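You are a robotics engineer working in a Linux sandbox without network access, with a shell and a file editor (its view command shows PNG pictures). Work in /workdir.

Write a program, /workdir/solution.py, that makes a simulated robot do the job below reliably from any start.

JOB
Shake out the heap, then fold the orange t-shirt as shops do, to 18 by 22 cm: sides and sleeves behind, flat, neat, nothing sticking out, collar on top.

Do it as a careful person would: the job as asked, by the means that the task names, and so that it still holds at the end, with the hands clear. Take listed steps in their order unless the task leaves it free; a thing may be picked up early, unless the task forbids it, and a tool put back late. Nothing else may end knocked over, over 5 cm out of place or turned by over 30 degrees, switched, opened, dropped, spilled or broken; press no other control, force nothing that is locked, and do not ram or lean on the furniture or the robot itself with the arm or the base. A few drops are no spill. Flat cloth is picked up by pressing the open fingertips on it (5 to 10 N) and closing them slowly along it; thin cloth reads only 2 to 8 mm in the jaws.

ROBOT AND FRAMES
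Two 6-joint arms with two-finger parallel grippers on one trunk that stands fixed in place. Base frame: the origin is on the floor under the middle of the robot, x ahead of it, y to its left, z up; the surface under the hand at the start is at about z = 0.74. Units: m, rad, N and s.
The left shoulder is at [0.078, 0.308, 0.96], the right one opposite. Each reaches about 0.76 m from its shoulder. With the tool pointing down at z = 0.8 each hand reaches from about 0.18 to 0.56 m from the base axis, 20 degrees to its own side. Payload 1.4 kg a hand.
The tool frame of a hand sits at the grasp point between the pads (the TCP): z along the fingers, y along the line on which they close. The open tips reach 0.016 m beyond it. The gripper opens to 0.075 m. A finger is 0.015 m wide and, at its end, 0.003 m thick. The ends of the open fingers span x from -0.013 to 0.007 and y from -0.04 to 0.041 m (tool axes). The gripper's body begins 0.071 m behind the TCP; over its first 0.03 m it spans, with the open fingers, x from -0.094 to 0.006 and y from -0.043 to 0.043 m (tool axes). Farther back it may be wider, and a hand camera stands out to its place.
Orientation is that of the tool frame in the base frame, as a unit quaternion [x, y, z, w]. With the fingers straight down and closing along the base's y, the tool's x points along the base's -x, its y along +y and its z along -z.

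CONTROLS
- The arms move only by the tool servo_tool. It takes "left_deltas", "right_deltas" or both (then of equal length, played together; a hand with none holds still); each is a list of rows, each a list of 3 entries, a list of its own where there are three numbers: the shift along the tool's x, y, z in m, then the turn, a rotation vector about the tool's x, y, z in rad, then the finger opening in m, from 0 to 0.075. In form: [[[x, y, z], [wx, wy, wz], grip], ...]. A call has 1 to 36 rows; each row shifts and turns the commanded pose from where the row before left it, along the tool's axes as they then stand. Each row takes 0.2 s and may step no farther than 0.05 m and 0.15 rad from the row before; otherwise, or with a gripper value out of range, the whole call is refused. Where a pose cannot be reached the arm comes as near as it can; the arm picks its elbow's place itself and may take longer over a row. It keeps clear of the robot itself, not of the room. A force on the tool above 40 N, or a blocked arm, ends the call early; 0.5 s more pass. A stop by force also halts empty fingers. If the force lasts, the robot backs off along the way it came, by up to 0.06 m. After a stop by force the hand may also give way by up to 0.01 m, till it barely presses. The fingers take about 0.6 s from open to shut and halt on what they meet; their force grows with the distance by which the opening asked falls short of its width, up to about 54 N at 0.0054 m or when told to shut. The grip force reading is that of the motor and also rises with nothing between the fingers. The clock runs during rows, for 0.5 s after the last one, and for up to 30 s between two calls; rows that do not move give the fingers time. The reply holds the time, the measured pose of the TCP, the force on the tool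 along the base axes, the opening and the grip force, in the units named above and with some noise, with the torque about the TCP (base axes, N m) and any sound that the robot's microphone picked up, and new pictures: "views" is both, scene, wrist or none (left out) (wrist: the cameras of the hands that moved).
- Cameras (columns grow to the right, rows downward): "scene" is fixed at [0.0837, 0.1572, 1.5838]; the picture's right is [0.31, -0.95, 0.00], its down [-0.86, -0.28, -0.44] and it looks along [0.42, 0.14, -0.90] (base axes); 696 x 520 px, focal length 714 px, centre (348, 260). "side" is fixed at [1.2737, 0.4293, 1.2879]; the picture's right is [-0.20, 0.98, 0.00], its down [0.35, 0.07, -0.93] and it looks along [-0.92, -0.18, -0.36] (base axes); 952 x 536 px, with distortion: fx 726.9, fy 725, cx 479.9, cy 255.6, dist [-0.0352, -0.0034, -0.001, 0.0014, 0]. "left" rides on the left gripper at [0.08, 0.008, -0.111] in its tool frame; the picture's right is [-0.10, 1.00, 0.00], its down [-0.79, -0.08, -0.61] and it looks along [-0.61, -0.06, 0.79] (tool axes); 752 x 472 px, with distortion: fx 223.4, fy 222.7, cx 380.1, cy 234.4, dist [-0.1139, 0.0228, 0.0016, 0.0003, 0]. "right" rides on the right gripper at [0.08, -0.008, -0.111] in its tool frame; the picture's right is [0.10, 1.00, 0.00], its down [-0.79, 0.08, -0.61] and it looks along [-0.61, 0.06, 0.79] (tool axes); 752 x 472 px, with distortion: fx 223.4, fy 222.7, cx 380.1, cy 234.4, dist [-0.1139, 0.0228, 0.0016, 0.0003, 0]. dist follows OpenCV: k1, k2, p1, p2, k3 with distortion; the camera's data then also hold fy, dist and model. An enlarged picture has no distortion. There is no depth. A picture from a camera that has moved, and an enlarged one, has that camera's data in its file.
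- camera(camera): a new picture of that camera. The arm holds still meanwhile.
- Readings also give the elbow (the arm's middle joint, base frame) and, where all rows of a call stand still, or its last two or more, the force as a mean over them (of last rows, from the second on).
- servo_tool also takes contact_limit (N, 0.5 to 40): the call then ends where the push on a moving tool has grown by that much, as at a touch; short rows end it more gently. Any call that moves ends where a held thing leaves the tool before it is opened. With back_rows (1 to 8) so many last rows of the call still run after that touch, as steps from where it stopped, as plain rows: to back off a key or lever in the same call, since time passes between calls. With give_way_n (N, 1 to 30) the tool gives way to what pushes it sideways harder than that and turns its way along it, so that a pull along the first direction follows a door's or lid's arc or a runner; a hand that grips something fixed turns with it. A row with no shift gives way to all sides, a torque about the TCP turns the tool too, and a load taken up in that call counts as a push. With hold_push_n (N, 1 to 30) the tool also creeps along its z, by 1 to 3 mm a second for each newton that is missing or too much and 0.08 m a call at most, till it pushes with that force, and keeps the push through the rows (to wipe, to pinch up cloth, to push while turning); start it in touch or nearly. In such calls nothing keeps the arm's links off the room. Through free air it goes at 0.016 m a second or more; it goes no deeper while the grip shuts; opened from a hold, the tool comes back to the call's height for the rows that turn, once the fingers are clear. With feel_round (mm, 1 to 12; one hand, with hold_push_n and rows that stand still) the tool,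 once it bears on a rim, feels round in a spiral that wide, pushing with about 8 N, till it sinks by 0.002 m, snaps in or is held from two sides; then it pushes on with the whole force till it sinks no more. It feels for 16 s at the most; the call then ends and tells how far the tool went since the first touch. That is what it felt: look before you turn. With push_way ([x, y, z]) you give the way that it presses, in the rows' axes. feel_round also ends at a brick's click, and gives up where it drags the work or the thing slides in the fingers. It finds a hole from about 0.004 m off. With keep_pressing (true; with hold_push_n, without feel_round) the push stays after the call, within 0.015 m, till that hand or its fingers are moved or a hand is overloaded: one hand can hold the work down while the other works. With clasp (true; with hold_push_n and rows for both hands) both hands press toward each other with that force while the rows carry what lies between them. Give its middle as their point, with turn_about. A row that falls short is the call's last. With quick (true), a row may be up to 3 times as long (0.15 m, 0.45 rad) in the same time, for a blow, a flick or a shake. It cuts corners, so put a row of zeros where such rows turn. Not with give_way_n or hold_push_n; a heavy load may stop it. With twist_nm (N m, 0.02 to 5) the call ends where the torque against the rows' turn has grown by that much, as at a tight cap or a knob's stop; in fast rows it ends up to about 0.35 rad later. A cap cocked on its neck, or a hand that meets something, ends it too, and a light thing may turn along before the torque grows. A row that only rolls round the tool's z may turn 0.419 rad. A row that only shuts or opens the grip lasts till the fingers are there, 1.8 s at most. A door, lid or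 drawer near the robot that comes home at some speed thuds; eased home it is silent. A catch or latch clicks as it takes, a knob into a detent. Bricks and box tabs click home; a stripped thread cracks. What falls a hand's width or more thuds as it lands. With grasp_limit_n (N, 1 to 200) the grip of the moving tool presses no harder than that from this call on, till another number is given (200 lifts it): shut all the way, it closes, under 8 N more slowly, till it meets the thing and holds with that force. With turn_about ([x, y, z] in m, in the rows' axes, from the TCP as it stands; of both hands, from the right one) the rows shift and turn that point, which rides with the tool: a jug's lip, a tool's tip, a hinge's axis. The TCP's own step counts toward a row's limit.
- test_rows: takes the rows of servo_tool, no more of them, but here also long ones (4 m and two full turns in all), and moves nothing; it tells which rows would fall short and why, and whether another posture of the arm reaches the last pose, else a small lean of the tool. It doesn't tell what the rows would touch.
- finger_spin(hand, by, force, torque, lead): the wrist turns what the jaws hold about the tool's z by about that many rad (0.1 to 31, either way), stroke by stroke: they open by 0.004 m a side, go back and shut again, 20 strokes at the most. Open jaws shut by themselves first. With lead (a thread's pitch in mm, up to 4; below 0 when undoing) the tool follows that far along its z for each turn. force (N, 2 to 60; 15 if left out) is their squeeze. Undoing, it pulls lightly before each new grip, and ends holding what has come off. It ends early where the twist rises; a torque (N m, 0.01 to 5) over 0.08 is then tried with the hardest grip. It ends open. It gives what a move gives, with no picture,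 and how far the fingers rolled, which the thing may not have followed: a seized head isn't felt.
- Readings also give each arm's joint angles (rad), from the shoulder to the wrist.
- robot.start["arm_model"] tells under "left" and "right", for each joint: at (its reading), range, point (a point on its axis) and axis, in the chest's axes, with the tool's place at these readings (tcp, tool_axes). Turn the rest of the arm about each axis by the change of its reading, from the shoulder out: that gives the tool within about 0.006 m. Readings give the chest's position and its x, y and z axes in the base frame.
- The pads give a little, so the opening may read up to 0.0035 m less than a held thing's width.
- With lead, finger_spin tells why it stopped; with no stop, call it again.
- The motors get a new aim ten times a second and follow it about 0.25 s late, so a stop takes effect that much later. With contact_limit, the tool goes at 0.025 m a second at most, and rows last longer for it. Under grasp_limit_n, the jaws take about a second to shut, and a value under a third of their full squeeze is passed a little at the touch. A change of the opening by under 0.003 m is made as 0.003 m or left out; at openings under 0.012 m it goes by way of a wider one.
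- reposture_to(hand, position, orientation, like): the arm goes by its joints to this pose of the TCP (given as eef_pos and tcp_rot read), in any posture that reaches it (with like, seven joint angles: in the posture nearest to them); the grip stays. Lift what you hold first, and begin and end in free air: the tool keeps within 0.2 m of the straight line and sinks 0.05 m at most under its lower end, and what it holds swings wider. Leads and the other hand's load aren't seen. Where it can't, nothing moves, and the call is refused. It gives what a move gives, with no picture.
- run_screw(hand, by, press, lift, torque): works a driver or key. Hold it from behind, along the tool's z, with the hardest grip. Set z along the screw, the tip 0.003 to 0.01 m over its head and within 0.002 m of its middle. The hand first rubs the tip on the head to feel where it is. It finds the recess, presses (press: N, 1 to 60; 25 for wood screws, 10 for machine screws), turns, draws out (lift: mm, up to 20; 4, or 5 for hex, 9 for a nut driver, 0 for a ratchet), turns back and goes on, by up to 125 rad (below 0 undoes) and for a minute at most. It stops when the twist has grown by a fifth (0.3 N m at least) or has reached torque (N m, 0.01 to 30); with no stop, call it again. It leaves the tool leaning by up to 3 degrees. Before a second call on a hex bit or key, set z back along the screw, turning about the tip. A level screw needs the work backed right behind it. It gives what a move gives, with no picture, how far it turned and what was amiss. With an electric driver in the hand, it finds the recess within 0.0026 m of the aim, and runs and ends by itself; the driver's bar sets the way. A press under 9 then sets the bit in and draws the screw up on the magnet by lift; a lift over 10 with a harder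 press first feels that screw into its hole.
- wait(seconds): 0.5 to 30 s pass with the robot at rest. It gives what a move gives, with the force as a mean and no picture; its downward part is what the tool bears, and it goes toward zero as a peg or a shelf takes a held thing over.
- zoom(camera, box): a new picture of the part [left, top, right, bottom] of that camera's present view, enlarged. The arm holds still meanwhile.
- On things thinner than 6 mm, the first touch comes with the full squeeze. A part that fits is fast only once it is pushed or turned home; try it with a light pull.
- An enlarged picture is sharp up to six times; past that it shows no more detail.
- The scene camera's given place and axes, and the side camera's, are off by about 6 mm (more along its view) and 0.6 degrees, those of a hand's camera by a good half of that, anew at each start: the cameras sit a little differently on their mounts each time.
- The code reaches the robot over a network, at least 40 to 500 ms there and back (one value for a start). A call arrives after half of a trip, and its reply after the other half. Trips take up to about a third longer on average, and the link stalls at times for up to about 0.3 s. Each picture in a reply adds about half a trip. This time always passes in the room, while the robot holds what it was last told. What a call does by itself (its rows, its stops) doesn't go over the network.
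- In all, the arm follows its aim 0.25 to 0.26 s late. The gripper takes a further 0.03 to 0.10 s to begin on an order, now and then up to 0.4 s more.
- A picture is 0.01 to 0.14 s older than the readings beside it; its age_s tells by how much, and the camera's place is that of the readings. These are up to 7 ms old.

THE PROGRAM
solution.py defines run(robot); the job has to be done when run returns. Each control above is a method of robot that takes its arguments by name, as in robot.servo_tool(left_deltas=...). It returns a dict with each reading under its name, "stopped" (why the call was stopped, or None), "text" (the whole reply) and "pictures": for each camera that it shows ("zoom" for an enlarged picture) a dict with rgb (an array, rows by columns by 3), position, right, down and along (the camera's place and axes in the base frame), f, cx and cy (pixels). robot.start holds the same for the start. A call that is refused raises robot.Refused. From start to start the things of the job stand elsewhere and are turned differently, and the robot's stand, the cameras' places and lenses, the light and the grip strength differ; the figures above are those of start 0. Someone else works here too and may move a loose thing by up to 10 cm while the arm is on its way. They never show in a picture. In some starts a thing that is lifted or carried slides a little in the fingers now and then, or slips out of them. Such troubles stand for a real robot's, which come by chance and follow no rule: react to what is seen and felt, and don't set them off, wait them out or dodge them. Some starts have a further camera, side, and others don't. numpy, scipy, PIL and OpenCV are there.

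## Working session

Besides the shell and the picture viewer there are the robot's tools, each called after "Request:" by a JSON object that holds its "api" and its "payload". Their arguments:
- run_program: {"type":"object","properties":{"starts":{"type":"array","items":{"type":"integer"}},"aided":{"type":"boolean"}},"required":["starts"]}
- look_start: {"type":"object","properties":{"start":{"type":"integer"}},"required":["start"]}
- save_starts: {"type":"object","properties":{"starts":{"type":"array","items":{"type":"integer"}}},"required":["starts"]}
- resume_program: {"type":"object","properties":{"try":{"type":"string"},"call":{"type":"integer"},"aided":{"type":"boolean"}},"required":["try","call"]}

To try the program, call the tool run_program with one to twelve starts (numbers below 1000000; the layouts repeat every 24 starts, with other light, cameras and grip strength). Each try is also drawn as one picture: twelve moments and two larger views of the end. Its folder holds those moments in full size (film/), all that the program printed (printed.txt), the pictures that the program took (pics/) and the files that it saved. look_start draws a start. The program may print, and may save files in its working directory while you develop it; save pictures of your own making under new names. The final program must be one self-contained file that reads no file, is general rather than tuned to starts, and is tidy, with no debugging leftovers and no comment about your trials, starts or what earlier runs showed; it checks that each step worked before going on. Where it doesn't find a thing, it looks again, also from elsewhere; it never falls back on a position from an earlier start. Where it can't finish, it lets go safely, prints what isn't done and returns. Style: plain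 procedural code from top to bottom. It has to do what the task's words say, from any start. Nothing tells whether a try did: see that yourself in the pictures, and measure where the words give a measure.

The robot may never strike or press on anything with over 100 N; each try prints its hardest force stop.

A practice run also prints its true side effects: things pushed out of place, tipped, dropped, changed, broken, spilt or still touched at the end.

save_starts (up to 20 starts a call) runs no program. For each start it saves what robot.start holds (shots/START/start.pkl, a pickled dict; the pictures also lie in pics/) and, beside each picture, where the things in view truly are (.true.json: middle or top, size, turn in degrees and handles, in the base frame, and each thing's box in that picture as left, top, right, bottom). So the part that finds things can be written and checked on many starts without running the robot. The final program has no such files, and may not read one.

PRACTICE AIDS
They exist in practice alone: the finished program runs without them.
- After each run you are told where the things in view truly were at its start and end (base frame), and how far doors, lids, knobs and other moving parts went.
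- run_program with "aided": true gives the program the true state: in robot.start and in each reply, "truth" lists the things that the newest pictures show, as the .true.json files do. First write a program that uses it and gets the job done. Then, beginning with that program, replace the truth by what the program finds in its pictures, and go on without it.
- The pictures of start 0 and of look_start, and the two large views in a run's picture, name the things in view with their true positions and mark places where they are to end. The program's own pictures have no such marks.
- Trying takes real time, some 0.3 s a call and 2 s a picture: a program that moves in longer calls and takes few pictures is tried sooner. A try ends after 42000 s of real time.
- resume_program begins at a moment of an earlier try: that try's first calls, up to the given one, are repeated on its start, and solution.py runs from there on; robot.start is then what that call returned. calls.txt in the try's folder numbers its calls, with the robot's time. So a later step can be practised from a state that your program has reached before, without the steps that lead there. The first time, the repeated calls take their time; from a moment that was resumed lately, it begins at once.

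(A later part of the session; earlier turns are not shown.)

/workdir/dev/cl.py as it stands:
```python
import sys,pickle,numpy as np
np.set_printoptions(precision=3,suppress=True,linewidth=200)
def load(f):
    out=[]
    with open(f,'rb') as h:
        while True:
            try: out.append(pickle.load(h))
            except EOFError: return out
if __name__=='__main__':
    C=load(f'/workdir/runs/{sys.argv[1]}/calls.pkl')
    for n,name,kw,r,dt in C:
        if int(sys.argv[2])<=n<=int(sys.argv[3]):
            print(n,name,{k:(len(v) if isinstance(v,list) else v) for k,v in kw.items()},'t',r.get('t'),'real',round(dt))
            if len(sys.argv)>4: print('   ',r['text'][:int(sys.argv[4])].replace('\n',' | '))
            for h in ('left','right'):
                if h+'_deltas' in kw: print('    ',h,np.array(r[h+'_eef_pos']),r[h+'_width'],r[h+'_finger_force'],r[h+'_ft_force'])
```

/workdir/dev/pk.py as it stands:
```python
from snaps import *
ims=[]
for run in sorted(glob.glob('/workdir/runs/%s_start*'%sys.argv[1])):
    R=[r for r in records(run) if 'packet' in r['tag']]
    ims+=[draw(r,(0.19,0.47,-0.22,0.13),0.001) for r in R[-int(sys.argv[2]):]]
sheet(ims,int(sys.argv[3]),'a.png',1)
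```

View /workdir/view/a.png

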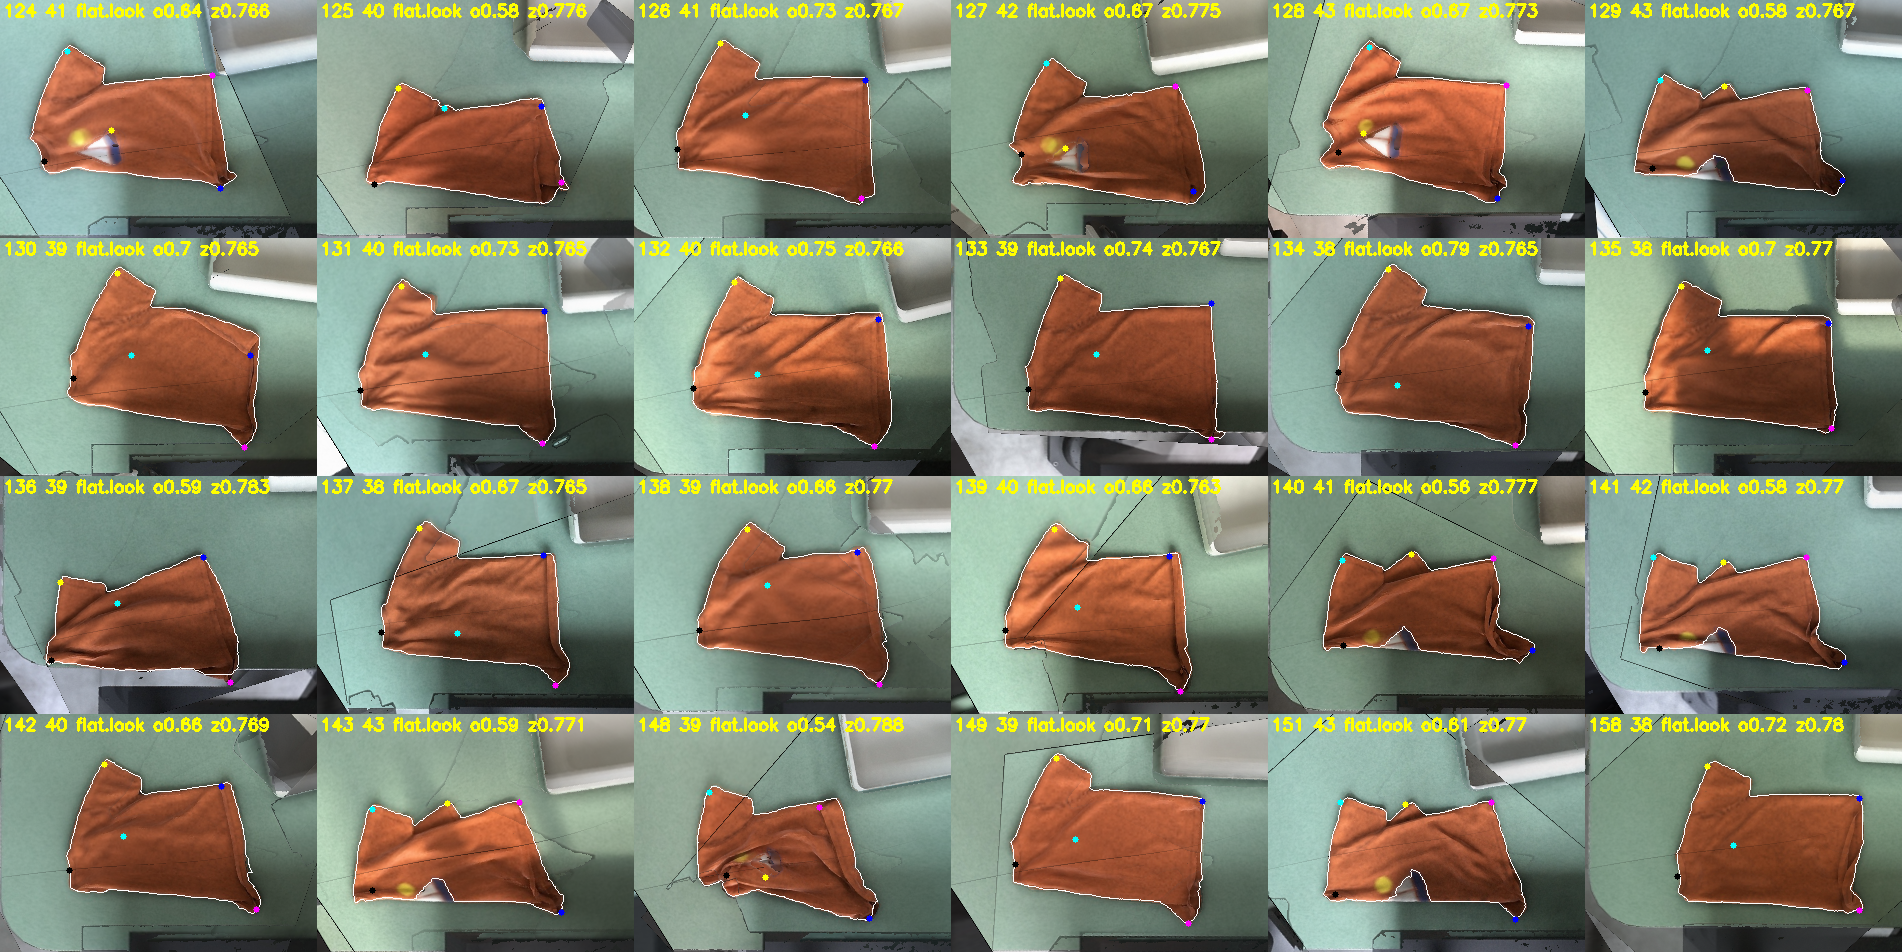

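```bash
cd /workdir/dev; python rolled.py 033; python pk.py 033 2 4; cat longs.py
```

```text
033 138 164 0.030 0.057 head -6 tilt 0.36 off 0 lag [ 9.958 15.79  20.118] 5.1 w 0.0029 51.0 | [0.38 0.117] moved [-0.977 -8.779] agreed 63.0 shift [ 7.628
033 138 50 0.015 0.039 head -3 tilt 0.2 off 0 lag [ 5.376 12.965 18.196] 2.9 w 0.0032 50.6 | [0.363 0.107] moved [-0.058 -1.145] agreed 70.0 shift [ 7.97
033 137 39 0.004 0.025 head 9 tilt 0.6 off 7 lag [ 8.628 15.935 23.328] 2.4 w 0.0039 51.1 | [0.401 0.159] moved [ 0.058 -1.481] agreed 23.0 shift [-1.52
033 138 77 0.034 0.046 head -5 tilt 0.04 off 0 lag [ 3.226 12.173 13.037] 3.5 w 0.0034 51.1 | [0.342 0.083] moved [-0.241 -2.982] agreed 87.0 shift [ 6.97
033 151 44 0.006 0.017 head 14 tilt 0.6 off 0 lag [ 6.752 20.005 29.461] 4.7 w 0.0036 56.0 | [0.387 0.177] moved [ 0.481 -1.891] agreed 28.0 shift [-6.46
033 136 103 0.009 0.020 head 1 tilt 0.52 off 0 lag [ 7.989 18.188 27.055] 4.4 w 0.0032 53.9 | [0.37 0.148] moved [ 0.017 -1.883] agreed 79.0 shift [ 2. -6
033 139 41 0.009 0.019 head 17 tilt 0.6 off 14 lag [ 7.795 18.911 25.952] 3.9 w 0.0042 53.8 | [0.398 0.177] moved [ 0.113 -2.875] agreed 20.0 shift [2.019
033 136 93 -0.001 0.009 head 2 tilt 0.52 off 0 lag [ 9.006 17.179 26.62 ] 5.2 w 0.0034 54.1 | [0.417 0.124] moved [ 0.063 -1.615] agreed 76.0 shift [-1.08
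033 142 62 0.010 0.019 head 7 tilt 0.52 off 0 lag [11.098 17.801 27.463] 5.4 w 0.0034 52.5 | [0.437 0.129] moved [ 0.164 -1.264] agreed 21.0 shift [ 4.57
033 139 51 0.019 0.028 head -6 tilt 0.12 off 0 lag [ 5.3   16.34  20.894] 6.2 w 0.0039 53.0 | [0.358 0.1 ] moved [-0.197 -1.767] agreed 65.0 shift [ 4.973
033 148 107 0.007 0.014 head 7 tilt 0.6 off 0 lag [ 8.751 16.906 27.062] 4.8 w 0.0036 55.2 | [0.36 0.179] moved [ 0.163 -1.258] agreed 41.0 shift [ 1.516
033 142 51 0.003 0.010 head 4 tilt 0.36 off 0 lag [ 7.712 17.536 23.454] 5.0 w 0.0036 52.1 | [0.387 0.113] moved [ 0.082 -1.185] agreed 44.0 shift [ 4.83
033 138 40 0.009 0.015 head 11 tilt 0.6 off 7 lag [ 9.668 17.601 25.272] 2.9 w 0.004 50.9 | [0.412 0.156] moved [ 0.032 -0.465] agreed 28.0 shift [ 9.6 
033 143 160 0.004 0.009 head 4 tilt 0.6 off 7 lag [ 5.935 15.844 27.3  ] 4.9 w 0.0036 53.7 | [0.36 0.169] moved [-0.073 -1.445] agreed 35.0 shift [ 0.985
033 142 72 0.019 0.022 head 9 tilt 0.44 off 0 lag [ 9.148 17.992 24.979] 4.4 w 0.0033 51.8 | [0.416 0.115] moved [ 0.159 -0.988] agreed 25.0 shift [ 4.07
033 158 49 0.010 0.013 head 1 tilt 0.44 off 0 lag [ 8.726 14.778 23.006] 5.6 w 0.0034 54.1 | [0.383 0.128] moved [ 0.019 -2.053] agreed 69.0 shift [ 4.67
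033 140 42 0.006 0.009 head 13 tilt 0.6 off 0 lag [10.619 19.445 30.159] 4.7 w 0.0028 55.1 | [0.394 0.18 ] moved [ 0.337 -1.514] agreed 30.0 shift [ 0.53
033 149 40 0.009 0.011 head -1 tilt 0.52 off 0 lag [ 9.913 14.872 23.428] 4.3 w 0.0031 54.1 | [0.4 0.132] moved [-0.041 -1.951] agreed 39.0 shift [ 1.498 
033 158 39 0.009 0.010 head 2 tilt 0.2 off 0 lag [ 4.87  11.928 19.717] 4.5 w 0.0027 54.0 | [0.402 0.073] moved [ 0.136 -3.471] agreed 63.0 shift [ 3.70
033 138 66 0.034 0.034 head 6 tilt 0.6 off 14 lag [ 9.051 16.702 24.489] 3.8 w 0.0036 50.8 | [0.382 0.167] moved [-0.115 -0.811] agreed 41.0 shift [ 9.15
033 149 50 0.011 0.010 head -3 tilt 0.44 off 0 lag [ 7.962 17.161 21.939] 4.4 w 0.0031 54.1 | [0.377 0.129] moved [-0.136 -2.672] agreed 54.0 shift [ 0.41
033 141 49 0.015 0.011 head 7 tilt 0.6 off 0 lag [ 8.856 17.966 27.347] 5.7 w 0.0034 57.5 | [0.368 0.178] moved [ 0.23 -1.767] agreed 62.0 shift [-2.651
033 142 41 0.010 0.003 head 13 tilt 0.6 off 7 lag [10.091 18.503 28.798] 6.3 w 0.0046 52.3 | [0.422 0.163] moved [ 0.041 -0.409] agreed 19.0 shift [ 3.11
033 137 49 0.025 0.015 head -5 tilt 0.12 off 0 lag [ 5.385 13.649 18.188] 4.6 w 0.004 51.4 | [0.351 0.107] moved [-0.402 -4.965] agreed 72.0 shift [-0.83
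033 138 180 0.078 0.054 head -1 tilt 0.52 off 7 lag [ 7.861 16.697 21.938] 3.6 w 0.0034 50.9 | [0.351 0.162] moved [-0.257 -1.817] agreed 57.0 shift [ 7.99
033 138 154 0.090 0.030 head 18 tilt 0.6 off 7 lag [ 7.506 19.217 25.568] 3.8 w 0.005 48.3 | [0.366 0.201] moved [ 0.546 -2.851] agreed 39.0 shift [ 9.11
import sys,glob,numpy as np
from snaps import *
ims=[]
for run in sorted(glob.glob('/workdir/runs/%s_start*'%sys.argv[1])):
    R=records(run)
    h=[r for r in R if r['tag']=='hem.look']; p=[r for r in R if r['tag']=='hem.pinch']; f=[r for r in R if r['tag']=='flat.look']
    if not (h and p and f): continue
    ims+=[draw(h[0],(0.12,0.62,-0.15,0.38),0.0024,marks=list(h[0]['marks'])+[np.r_[p[0]['marks'][0],0]]),draw(f[0],(0.12,0.62,0.02,0.66),0.0024)[:,:266]]
ims=[np.hstack([a,b]) for a,b in zip(ims[::2],ims[1::2])]
sheet(ims,3,'a.png',1)
```

View /workdir/view/a.png

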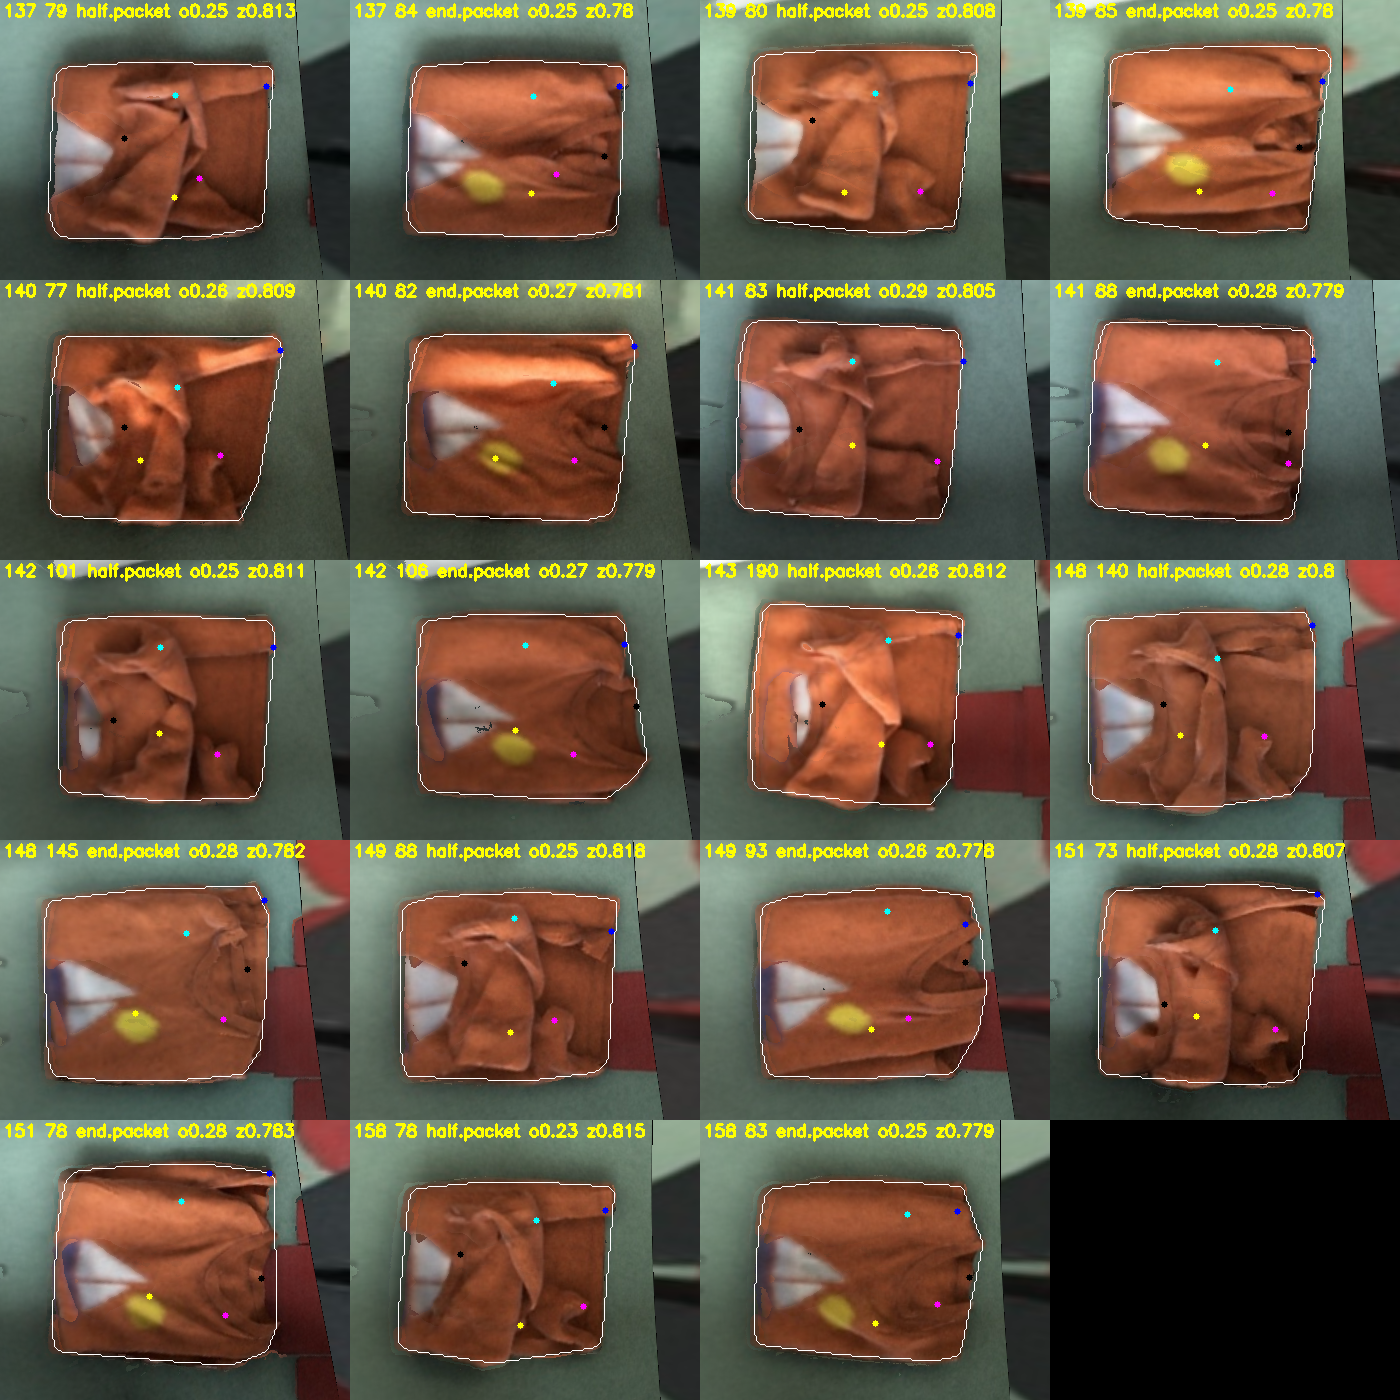

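```bash
cd /workdir/dev; python longs.py 033; cp ../view/a.png ../view/b.png; python longs.py 032; for d in /workdir/runs/03[23]_start*; do echo ${d##*/} $(grep -m1 -E "\] spread" $d/log.txt) $(grep -m1 -E "\] hem \[" $d/log.txt | cut -c1-60); done
```

```text
032_start124 [37 t76.2] spread 0.4054 [28 t59.1] hem [(1, 0.01), (0, 0.047)] 0.2659 open 0.5 top 0
032_start125 [36 t80.6] spread 0.4385 [26 t61.5] hem [(0, 0.019), (1, 0.077)] 0.2263 open 0.41 top
032_start126 [37 t86.6] spread 0.4366 [27 t65.9] hem [(0, 0.019), (1, 0.032)] 0.2586 open 0.53 top
032_start127 [38 t77.5] spread 0.4066 [29 t60.8] hem [(1, 0.006), (0, 0.076)] 0.2576 open 0.44 top
032_start128 [39 t78.1] spread 0.4027 [30 t61.4] hem [(1, 0.013), (0, 0.042)] 0.2683 open 0.45 top
032_start129 [39 t78.6] spread 0.442 [29 t60.5] hem [(1, 0.018), (0, 0.049)] 0.2637 open 0.44 top
032_start130 [35 t92.0] spread 0.3816 [27 t71.3] hem [(0, 0.026), (1, 0.046)] 0.2531 open 0.54 top
032_start131 [36 t81.2] spread 0.4044 [27 t62.6] hem [(0, 0.019), (1, 0.042)] 0.2609 open 0.53 top
032_start132 [36 t92.3] spread 0.4102 [27 t71.0] hem [(0, 0.017), (1, 0.054)] 0.2621 open 0.48 top
032_start133 [35 t76.7] spread 0.3778 [27 t59.8] hem [(0, 0.018), (1, 0.054)] 0.2576 open 0.54 top
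032_start134 [34 t90.6] spread 0.3713 [26 t69.8] hem [(0, 0.018), (1, 0.047)] 0.256 open 0.55 top
032_start135 [34 t88.2] spread 0.3802 [26 t68.5] hem [(0, 0.019), (1, 0.058)] 0.2519 open 0.56 top
033_start136 [35 t74.8] spread 0.4042 [26 t57.7] hem [(0, 0.025), (1, 0.052)] 0.2303 open 0.45 top
033_start137 [34 t72.8] spread 0.3966 [25 t56.4] hem [(0, 0.027), (1, 0.057)] 0.2308 open 0.44 top
033_start138 [35 t75.3] spread 0.3946 [26 t58.6] hem [(0, 0.017), (1, 0.038)] 0.2541 open 0.46 top
033_start139 [36 t79.4] spread 0.3985 [27 t61.4] hem [(0, 0.03), (1, 0.052)] 0.2461 open 0.47 top
033_start140 [37 t85.0] spread 0.4019 [28 t66.4] hem [(1, 0.023), (0, 0.065)] 0.2311 open 0.43 top
033_start141 [38 t87.9] spread 0.4035 [29 t68.9] hem [(1, 0.011), (0, 0.058)] 0.2599 open 0.46 top
033_start142 [36 t79.2] spread 0.3938 [27 t61.1] hem [(0, 0.025), (1, 0.047)] 0.2542 open 0.51 top
033_start143 [39 t90.3] spread 0.4237 [29 t69.9] hem [(1, 0.013), (0, 0.068)] 0.2535 open 0.42 top
033_start148 [35 t74.3] spread 0.3352 [28 t59.5] hem [(1, 0.025), (0, 0.065)] 0.2282 open 0.43 top
033_start149 [35 t73.5] spread 0.3977 [26 t56.5] hem [(0, 0.029), (1, 0.057)] 0.2507 open 0.49 top
033_start151 [39 t82.3] spread 0.4319 [29 t63.5] hem [(1, 0.005), (0, 0.057)] 0.2628 open 0.44 top
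033_start158 [34 t76.7] spread 0.3684 [26 t59.2] hem [(0, 0.018), (1, 0.06)] 0.2489 open 0.49 top
```

View /workdir/view/b.png

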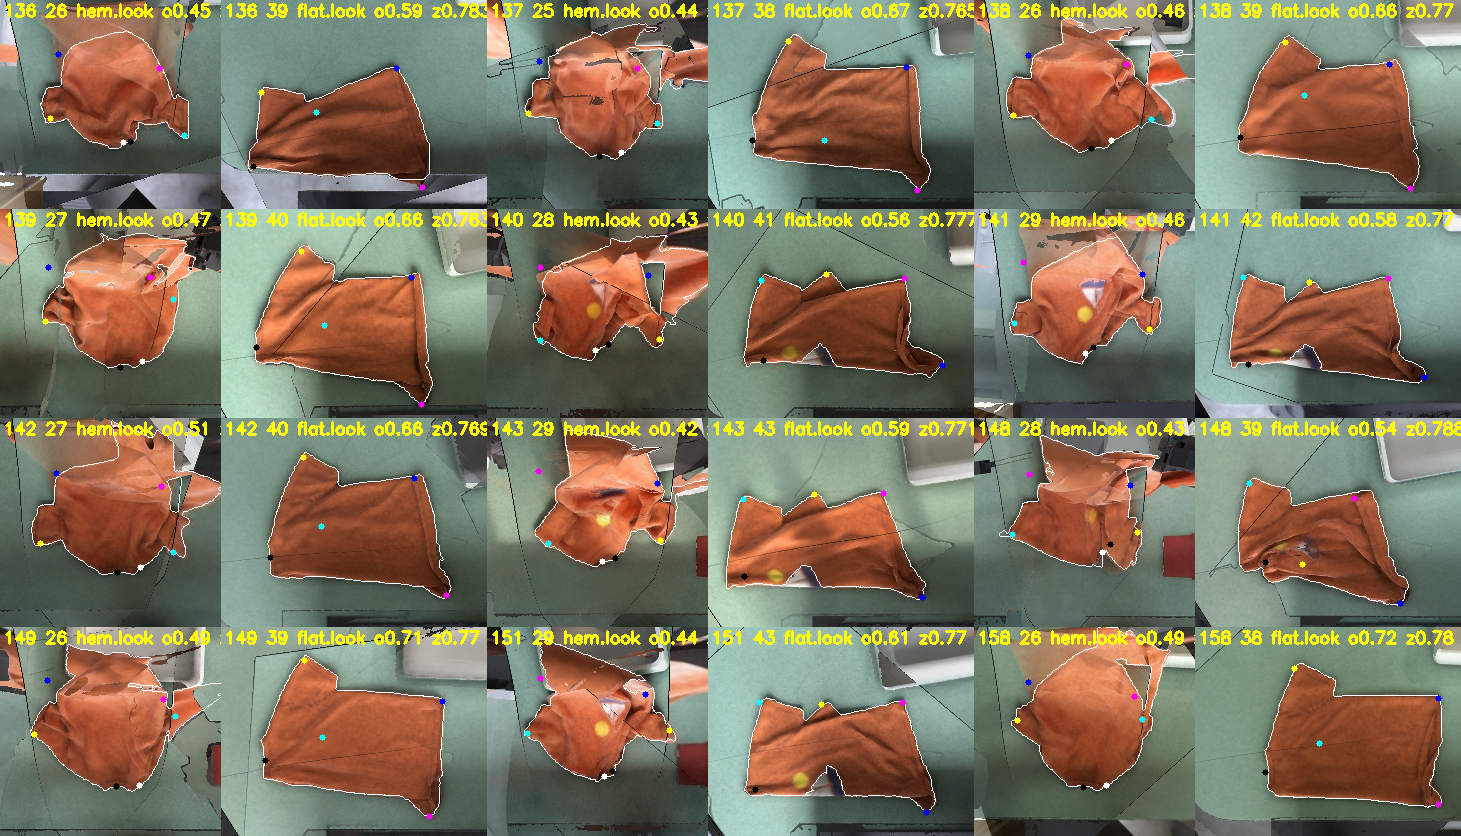

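View /workdir/view/a.png

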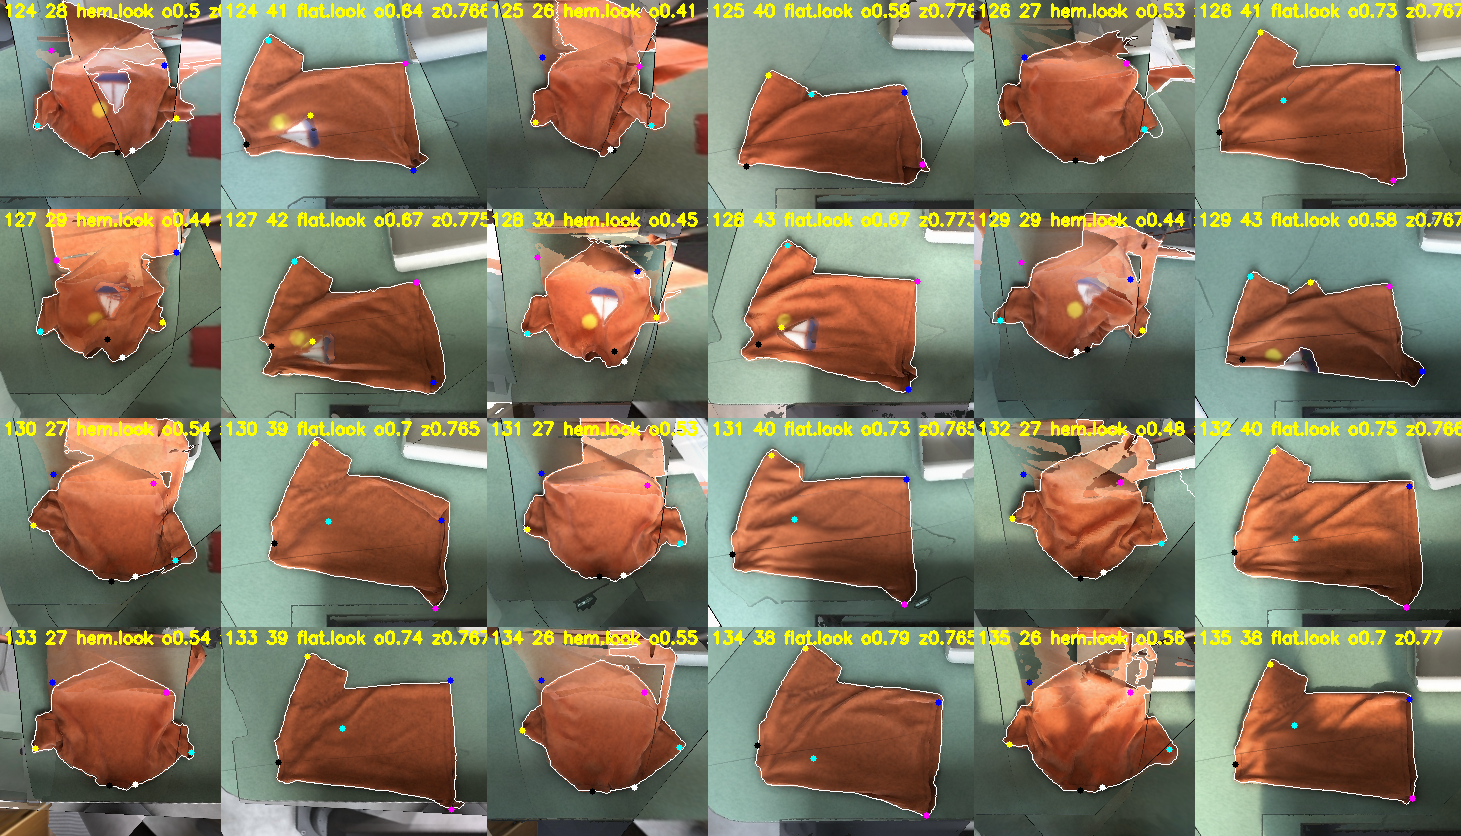

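```bash
cd /workdir/dev; python snaps.py a.png 4 0.9 '033_start136' '(far|strip|nudge).look' 0.08 0.66 -0.1 0.72; grep -n -A8 "strip \[0.3  " ../runs/033_start136/log.txt | cut -c1-220; python clear.py 033 | tail -30
```

```text
116:[124 t294.1] strip [0.3   0.145] 86 0.4151 0.1706
117-[125 t296.6]   pinch left [0.3   0.145] moved [-0.25  -3.444] agreed 45.0 shift [4.281 7.31  2.532]
118-[126 t299.5]   closed left bite 0.028 head -4 tilt 0.04 off 0 lag [ 1.336  4.76  14.538] 12.2 w 0.0027 53.5
119-[129 t304.0] nudge look [102, 86] area 0.0398 open 0.47 top 0.78 [0.381 0.121 0.759 0.3   0.155 0.746 0.379 0.473 0.759 0.254 0.428 0.763 0.335 0.55  0.742]
120-[129 t304.0]   profile [-0.009  0.23 ] [-0.078 -0.083 -0.085 -0.084 -0.085 -0.084 -0.084  0.082  0.081  0.085  0.086  0.087  0.084  0.081]
121-[129 t304.0] strip [0.315 0.137] 87 0.2283 0.1701
122-[129 t304.0] SETBACK the sides don't lie folded in
123-[135 t315.5] setback look [107, 78, 0, 105, 97] area 0.0697 open 0.47 top 0.78 [0.381 0.121 0.759 0.3   0.155 0.746 0.379 0.473 0.759 0.254 0.428 0.763 0.335 0.55  0.742]
124-[136 t317.8]   pinch left [0.389 0.552] moved [-0.4  0.4] agreed 63.0 shift [ 3.638 -2.537  2.63 ]
137 [(0.025, 9, 'r', 4, 4), (0.028, 70, 'l', 4, 10), (0.034, 17, 'r', 10, 36), (0.04, 18, 'r', 0, 36)]
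139 [(0.001, 9, 'r', 5, 4), (0.007, 52, 'r', 5, 2), (0.017, 71, 'l', 5, 16), (0.018, 70, 'l', 5, 38)]
140 [(0.03, 9, 'r', 5, 4), (0.035, 20, 'r', 11, 36), (0.037, 21, 'r', 0, 36), (0.039, 64, 'l', 2, 38)]
142 [(0.015, 9, 'r', 5, 4), (0.017, 93, 'l', 3, 38), (0.024, 103, 'l', 2, 0), (0.029, 104, 'l', 0, 0)]
148 [(0.013, 124, 'l', 5, 16), (0.029, 123, 'l', 5, 38), (0.029, 125, 'l', 0, 38), (0.038, 132, 'l', 6, 41)]
151 [(0.019, 64, 'l', 5, 10), (0.022, 70, 'l', 5, 16), (0.023, 4, 'l', 4, 18), (0.023, 5, 'l', 0, 24)]
158 [(0.035, 4, 'l', 4, 12), (0.041, 5, 'l', 0, 12), (0.046, 17, 'r', 10, 36), (0.051, 18, 'r', 0, 36)]
```

View /workdir/view/a.png

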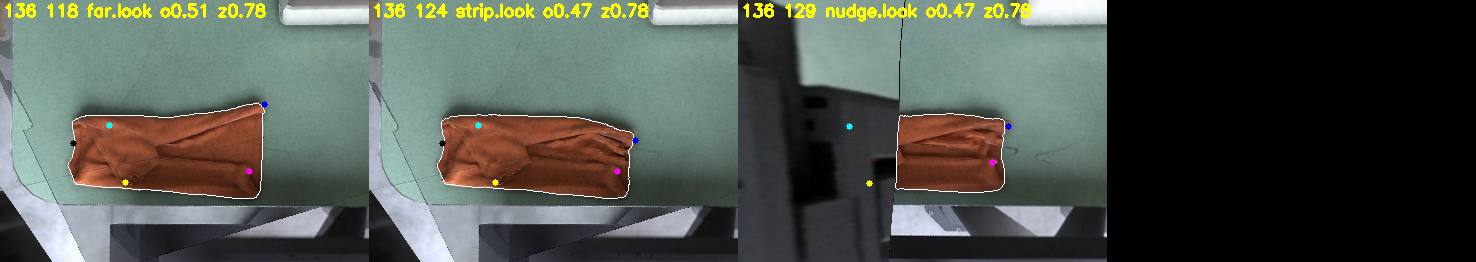

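```bash
cd /workdir/dev; cat clear.py; head -22 ../runs/033_start139/log.txt | cut -c1-200; python snaps.py a.png 3 0.9 '033_start139' '(survey|draw|ends)' 0.1 0.74 -0.4 0.6
```

```text
import sys,glob,pickle,numpy as np
from cl import load
from scipy.spatial.transform import Rotation as Rot
G={}; exec(open('core.py').read()+open('hands.py').read(),G)
BODY=np.array([[x,y,z] for x in np.linspace(-0.094,0.006,6) for y in (-0.043,0,0.043) for z in (-0.071,-0.1)]+[[0,y,z] for y in (-0.03,0.03) for z in (0.016,-0.03)]+[[0.08,0,-0.111],[0.1,0.02,-0.11],[0.1,-0.02,-0.11]])
for run in sorted(glob.glob('/workdir/runs/%s_start*'%sys.argv[1])):
    S=pickle.load(open(run+'/start.pkl','rb')); b=[t for t in S['truth'] if 'basin' in t['name']]
    if not b: continue
    b=b[0]; A=Rot.from_euler('z',b['yaw'],degrees=True).as_matrix(); c=np.array(b['centre']); h=np.array(b['size'])/2
    last=S; res=[]
    for n,name,kw,r,_ in load(run+'/calls.pkl'):
        for hand in ('left','right'):
            p=np.array(last[hand+'_eef_pos']); R=Rot.from_quat(last[hand+'_tcp_rot']).as_matrix(); best=(9,)
            for k,(d,w,g) in enumerate(kw.get(hand+'_deltas',[])):
                p=p+R@d; R=R@Rot.from_rotvec(w).as_matrix(); q=abs((p+BODY@R.T-c)@A)-h
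                dist=np.where((q<0).all(1),q.max(1),np.linalg.norm(np.maximum(q,0),axis=1)); best=min(best,(round(float(dist.min()),3),n,hand[0],k,int(dist.argmin())))
            res.append(best)
        last=r
    print(run[-3:],sorted(res)[:4])
[2 t5.2] survey [418, 383, 303, 318, 439, 276, 303] {'left': array([-0.302, -0.058], dtype=float32), 'right': array([-0.331,  0.   ], dtype=float32), 'scene': array([-0.33 ,  0.009], dtype=float32)}
[3 t9.7]   pinch left [0.428 0.205] moved [ 4.  -2.4] agreed 88.0 shift [2.74  1.059 1.136]
[4 t12.7]   closed left bite 0.028 head 7 tilt 0.04 off 0 lag [ 1.402  5.949 15.989] 7.1 w 0.0018 53.0
[7 t20.8] ends look [0, 48, 70] area 0.0495 open 0.34 top 0.821 [0.292 0.299 0.742 0.362 0.237 0.741 0.354 0.057 0.741 0.34  0.39  0.741 0.472 0.202 0.742]
[8 t23.6]   pinch left [0.337 0.412] moved [ 0.4 -0.4] agreed 54.0 shift [-1.048 -4.654  1.159]
[8 t23.6]   pinch right [0.38 0.04] moved [10.4  1.6] agreed 67.0 shift [ 2.663  7.503 -0.8  ]
[9 t27.3]   closed left bite 0.028 head 14 tilt 0.04 off 0 lag [ 3.526 -2.293 12.363] 9.4 w 0.0021 53.2
[9 t27.3]   closed right bite 0.028 head 2 tilt 0.12 off 0 lag [ 6.405 11.375 21.564] 5.8 w 0.0018 53.1
[10 t31.3]   stretch 0.3536 0.3527
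[11 t32.1]   stretch 0.3856 0.384
[12 t33.0]   stretch 0.4176 0.4149
[13 t33.8]   stretch 0.4496 0.4456
[14 t34.9]   stretch 0.4816 0.4731
[15 t35.7]   stretch 0.5136 0.4931
[17 t38.9]   settled pair open 0.19 top 1.184 [ 0.317  0.257  0.882  0.3   -0.041  0.9    0.328 -0.122  1.148  0.351  0.368  1.151  0.351  0.129  1.071]
[18 t41.9] pair [(3, 0.031), (2, 0.039)] 0.4931 open 0.45 top 0.869 [ 0.283  0.268  0.742  0.291 -0.041  0.748  0.45  -0.119  0.835  0.466  0.362  0.844  0.448  0.131  0.753]
[20 t46.0]   pinch left [0.285 0.241] moved [2.884 0.107] agreed 21.0 shift [ 5.254  5.311 -2.818]
[20 t46.0]   pinch right [0.293 0.026] moved [-3.118 -0.116] agreed 16.0 shift [-1.589  2.844  0.187]
[21 t50.1]   closed left bite 0.028 head -88 tilt 0.28 off 0 lag [16.099 -4.08  10.197] 9.8 w 0.003 53.3
[21 t50.1]   closed right bite 0.045 head 92 tilt 0.28 off 0 lag [11.861 11.257 15.581] 5.6 w 0.003 52.8
[22 t53.4]   stretch 0.21 0.2087
[23 t54.4]   stretch 0.242 0.232
```

View /workdir/view/a.png

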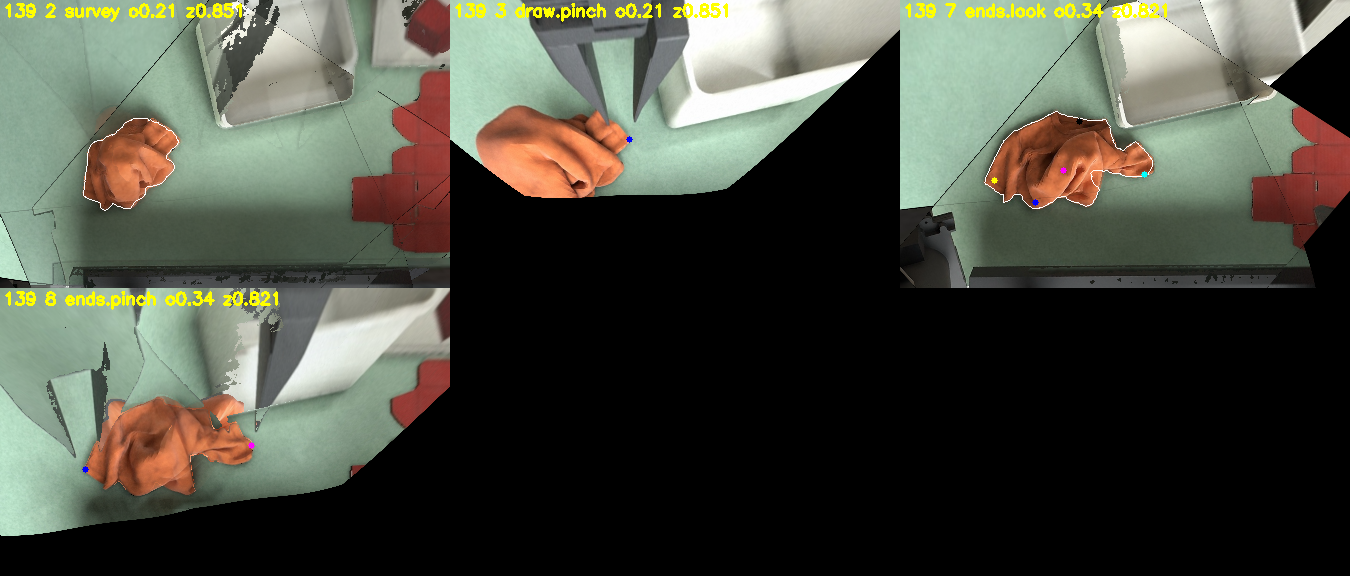

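```bash
cd /workdir/dev; for d in /workdir/runs/03[23]_start*; do python - $d <<'E'
import sys,re
L=open(sys.argv[1]+'/log.txt').read().split('\n')
e=[i for i,l in enumerate(L) if '] END' in l]
if e:
    k=[i for i,l in enumerate(L) if '] fit ' in l and i<e[0]][-1]
    print(sys.argv[1][-12:], L[e[0]].split('END')[1][:22], 'tuck' if sum('closed left' in l for l in L[k:[i for i,l in enumerate(L) if '] strip [' in l and i>k][0]])>1 else '')
    P=[l for l in L[k:e[0]] if 'profile' in l]
    for l in P:
        v=[float(x) for x in re.findall(r'-?\d+\.\d*',l.split('profile')[1])]
        print('    ',' '.join('%4d'%round(x*1000) for x in v[2:9]),' |',' '.join('%4d'%round(x*1000) for x in v[9:]))
E
done
```

```text
032_start124  [0.194 0.22 ] 0.9664  
      -95  -96  -95  -96  -95  -96  -97  |  152  156  157  158  205  231  162
      -88  -88  -86  -83  -80  -77  -77  |  114  107  100   93   85   80   73
      -98  -98  -92  -87  -81  -76  -74  |  102   98   93   89   83   80   76
      -97  -97  -92  -87  -81  -76  -74  |  103   99   94   89   83   80   76
      -98  -98  -93  -87  -82  -76  -75  |  102   98   93   89   84   80   75
      -94  -95  -92  -87  -81  -78  -75  |   94   97   94   90   87   80   75
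032_start125  [0.186 0.224] 0.9635  tuck
      -81  -82  -84  -81  -80  -80  -81  |  157  164  156  159  198  240  163
      -86  -86  -87  -85  -81  -80  -78  |  118  112  103   91   87   86   86
      -76  -80  -84  -85  -83  -84  -82  |   71   80   84   85   85   82   82
      -81  -85  -87  -86  -83  -82  -78  |   79   84   87   84   83   82   81
032_start126  [0.192 0.225] 0.9412  
      -75  -76  -77  -79  -80  -81  -84  |  156  156  155  153  197  239  172
      -90  -90  -88  -86  -84  -83  -82  |  110  100   94   90   86   87   86
      -97  -96  -93  -90  -87  -86  -84  |  103   94   89   85   83   84   84
      -89  -94  -91  -89  -87  -85  -85  |   93   94   92   87   85   86   84
      -92  -95  -91  -87  -85  -80  -78  |   95   97   95   93   90   86   74
032_start128  [0.188 0.216] 0.9465  tuck
      -95  -92  -85  -81  -78  -77  -75  |  153  157  159  165  200  239  167
      -92  -92  -88  -88  -88  -88  -86  |  132  120  103   94   82   79   74
      -80  -82  -78  -78  -79  -81  -83  |   86   87   95   94   93   87   79
      -88  -86  -84  -84  -82  -82  -82  |   78   88   90   90   88   85   79
032_start129  [0.184 0.225] 0.9415  
      -87  -85  -85  -86  -88  -91  -99  |  151  154  154  156  193  236  181
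      -90  -87  -83  -80  -79  -78  -79  |   94   93   90   88   85   82   81
      -92  -90  -85  -83  -81  -80  -81  |   91   90   87   86   83   80   80
      -73  -88  -86  -82  -80  -79  -80  |   85   90   91   91   86   83   80
032_start130  [0.189 0.224] 0.9512  tuck
      -89  -92  -84  -83  -84  -87  -93  |  152  155  158  151  202  237  158
      -83  -87  -80  -78  -80  -81  -87  |  114  113  107  100   92   90   90
      -87  -92  -85  -83  -84  -85  -90  |   87   94   96   91   88   87   88
      -87  -94  -88  -84  -86  -85  -88  |   93   96   95   93   88   85   87
      -83  -94  -87  -82  -83  -82  -83  |   93   96   97   95   91   88   75
032_start131  [0.186 0.218] 0.9645  tuck
      -89  -86  -84  -84  -81  -79  -79  |  155  158  158  158  203  243  173
      -90  -86  -83  -83  -80  -80  -79  |  114  106  101   95   94   94   95
      -86  -85  -85  -86  -84  -87  -89  |   72   89   93   92   90   87   86
      -81  -86  -86  -87  -85  -88  -88  |   78   87   90   90   87   87   86
032_start132  [0.19  0.232] 0.9515  
      -85  -84  -86  -87  -90  -89  -89  |  157  158  156  155  196  236  169
      -92  -88  -88  -89  -85  -84  -80  |  100   92   88   83   81   80   82
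      -94  -90  -89  -90  -87  -85  -81  |   98   90   86   82   79   79   81
      -91  -91  -92  -92  -88  -84  -80  |   91   89   85   82   80   80   82
032_start133  [0.195 0.219] 0.9324  tuck
     -109 -110 -104 -100  -94  -89  -84  |  153  159  161  159  197  226  164
      -87  -90  -89  -90  -89  -89  -86  |  119  106   93   80   75   77   76
      -84  -88  -87  -86  -85  -85  -80  |   74   91   93   86   80   81   82
      -87  -91  -90  -89  -87  -85  -81  |   84   91   88   84   83   83   80
032_start135  [0.174 0.228] 0.9185  
      -86  -83  -83  -84  -82  -81  -82  |  156  159  159  158  199  239  178
      -90  -88  -86  -86  -84  -84  -84  |   82   76   74   72   72   70   72
      -85  -83  -81  -81  -78  -78  -78  |   87   82   79   77   78   76   78
      -81  -85  -84  -84  -80  -79  -78  |   87   84   81   80   78   79   76
      -87  -85  -79  -75  -72  -74  -76  |   84   87   87   89   88   78   70
033_start137  [0.177 0.216] 0.9661  
      -86  -89  -91  -88  -90  -91  -92  |  156  155  157  158  196  239  169
      -86  -88  -87  -84  -83  -82  -80  |   89   86   81   80   77   74   71
      -85  -87  -86  -82  -81  -79  -76  |   89   87   82   82   79   77   75
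      -83  -89  -84  -83  -80  -81  -77  |   86   87   88   83   84   79   76
033_start139  [0.186 0.224] 0.9212  
      -85  -88  -86  -86  -87  -90  -94  |  155  154  155  152  199  242  171
      -85  -87  -82  -80  -79  -83  -80  |   98   89   85   80   74   75   71
      -88  -89  -84  -80  -78  -81  -77  |   94   87   83   78   74   77   74
      -89  -93  -88  -83  -78  -81  -75  |   89   89   86   82   80   77   73
033_start140  [0.186 0.23 ] 0.9453  
      -78  -79  -83  -88  -91  -94 -100  |  159  158  157  155  191  232  175
      -91  -90  -89  -90  -91  -90  -87  |  107   96   93   88   83   80   77
      -96  -93  -90  -90  -89  -86  -82  |  101   93   92   87   85   84   82
      -87  -93  -93  -92  -90  -86  -83  |   97   93   91   88   86   85   83
      -69  -93  -91  -90  -87  -83  -76  |   96   93   93   90   88   84   74
033_start141  [0.196 0.219] 0.9634  
     -100 -101  -98  -98  -95  -93  -88  |  152  155  157  156  195  231  174
      -89  -88  -86  -83  -82  -80  -73  |  111  108  102  101   96   93   91
      -99  -98  -95  -92  -91  -87  -81  |  101   98   93   92   87   85   84
      -95  -97  -95  -93  -90  -88  -82  |   95   96   94   92   90   86   84
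      -97  -97  -92  -88  -84  -83  -79  |   95   97   98   98   96   89   75
033_start142  [0.184 0.23 ] 0.9336  
      -94  -92  -88  -82  -77  -75  -73  |  156  158  160  157  197  236  163
      -89  -89  -88  -84  -82  -84  -84  |   95   91   88   82   80   76   76
      -90  -90  -86  -83  -80  -81  -80  |   93   90   87   83   82   79   80
      -87  -93  -91  -85  -82  -80  -78  |   92   92   91   87   83   80   78
033_start148  [0.194 0.224] 0.9531  tuck
      -73  -76  -78  -80  -85  -88  -91  |  154  157  156  158  198  237  171
      -83  -88  -85  -85  -83  -81  -79  |  124  116  110  100   97   91   88
      -77  -81  -84  -82  -86  -86  -84  |   75   84   93   92   94   88   84
      -87  -92  -90  -88  -87  -85  -83  |   83   92   97   94   91   87   84
033_start149  [0.19  0.226] 0.938 T tuck
      -74  -78  -79  -80  -82  -84  -89  |  154  158  154  147  201  243  170
      -80  -85  -83  -80  -79  -77  -78  |  116  109  100   94   89   82   82
      -79  -84  -83  -82  -81  -79  -80  |   79   86   94   91   88   81   80
      -87  -91  -89  -84  -82  -81  -81  |   83   91   92   89   87   83   76
      -89  -93  -90  -86  -84  -80  -78  |   89   93   90   88   86   82   72
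033_start151  [0.2   0.224] 0.9449  
      -73  -74  -74  -76  -76  -77  -79  |  151  158  162  160  197  237  179
      -88  -89  -86  -85  -83  -81  -80  |  107   95   94   91   87   83   78
      -92  -93  -89  -86  -85  -81  -80  |  102   91   91   88   86   83   80
      -94  -97  -92  -89  -87  -85  -82  |   91  100   96   91   87   85   84
033_start158  [0.178 0.226] 0.9272  
      -79  -82  -83  -84  -84  -85  -82  |  153  156  157  158  197  239  182
      -87  -88  -85  -86  -85  -83  -82  |   81   74   73   70   69   69   68
      -80  -81  -80  -79  -78  -76  -75  |   88   81   80   77   76   76   75
      -79  -83  -81  -79  -76  -74  -74  |   83   83   81   81   78   76   74
```

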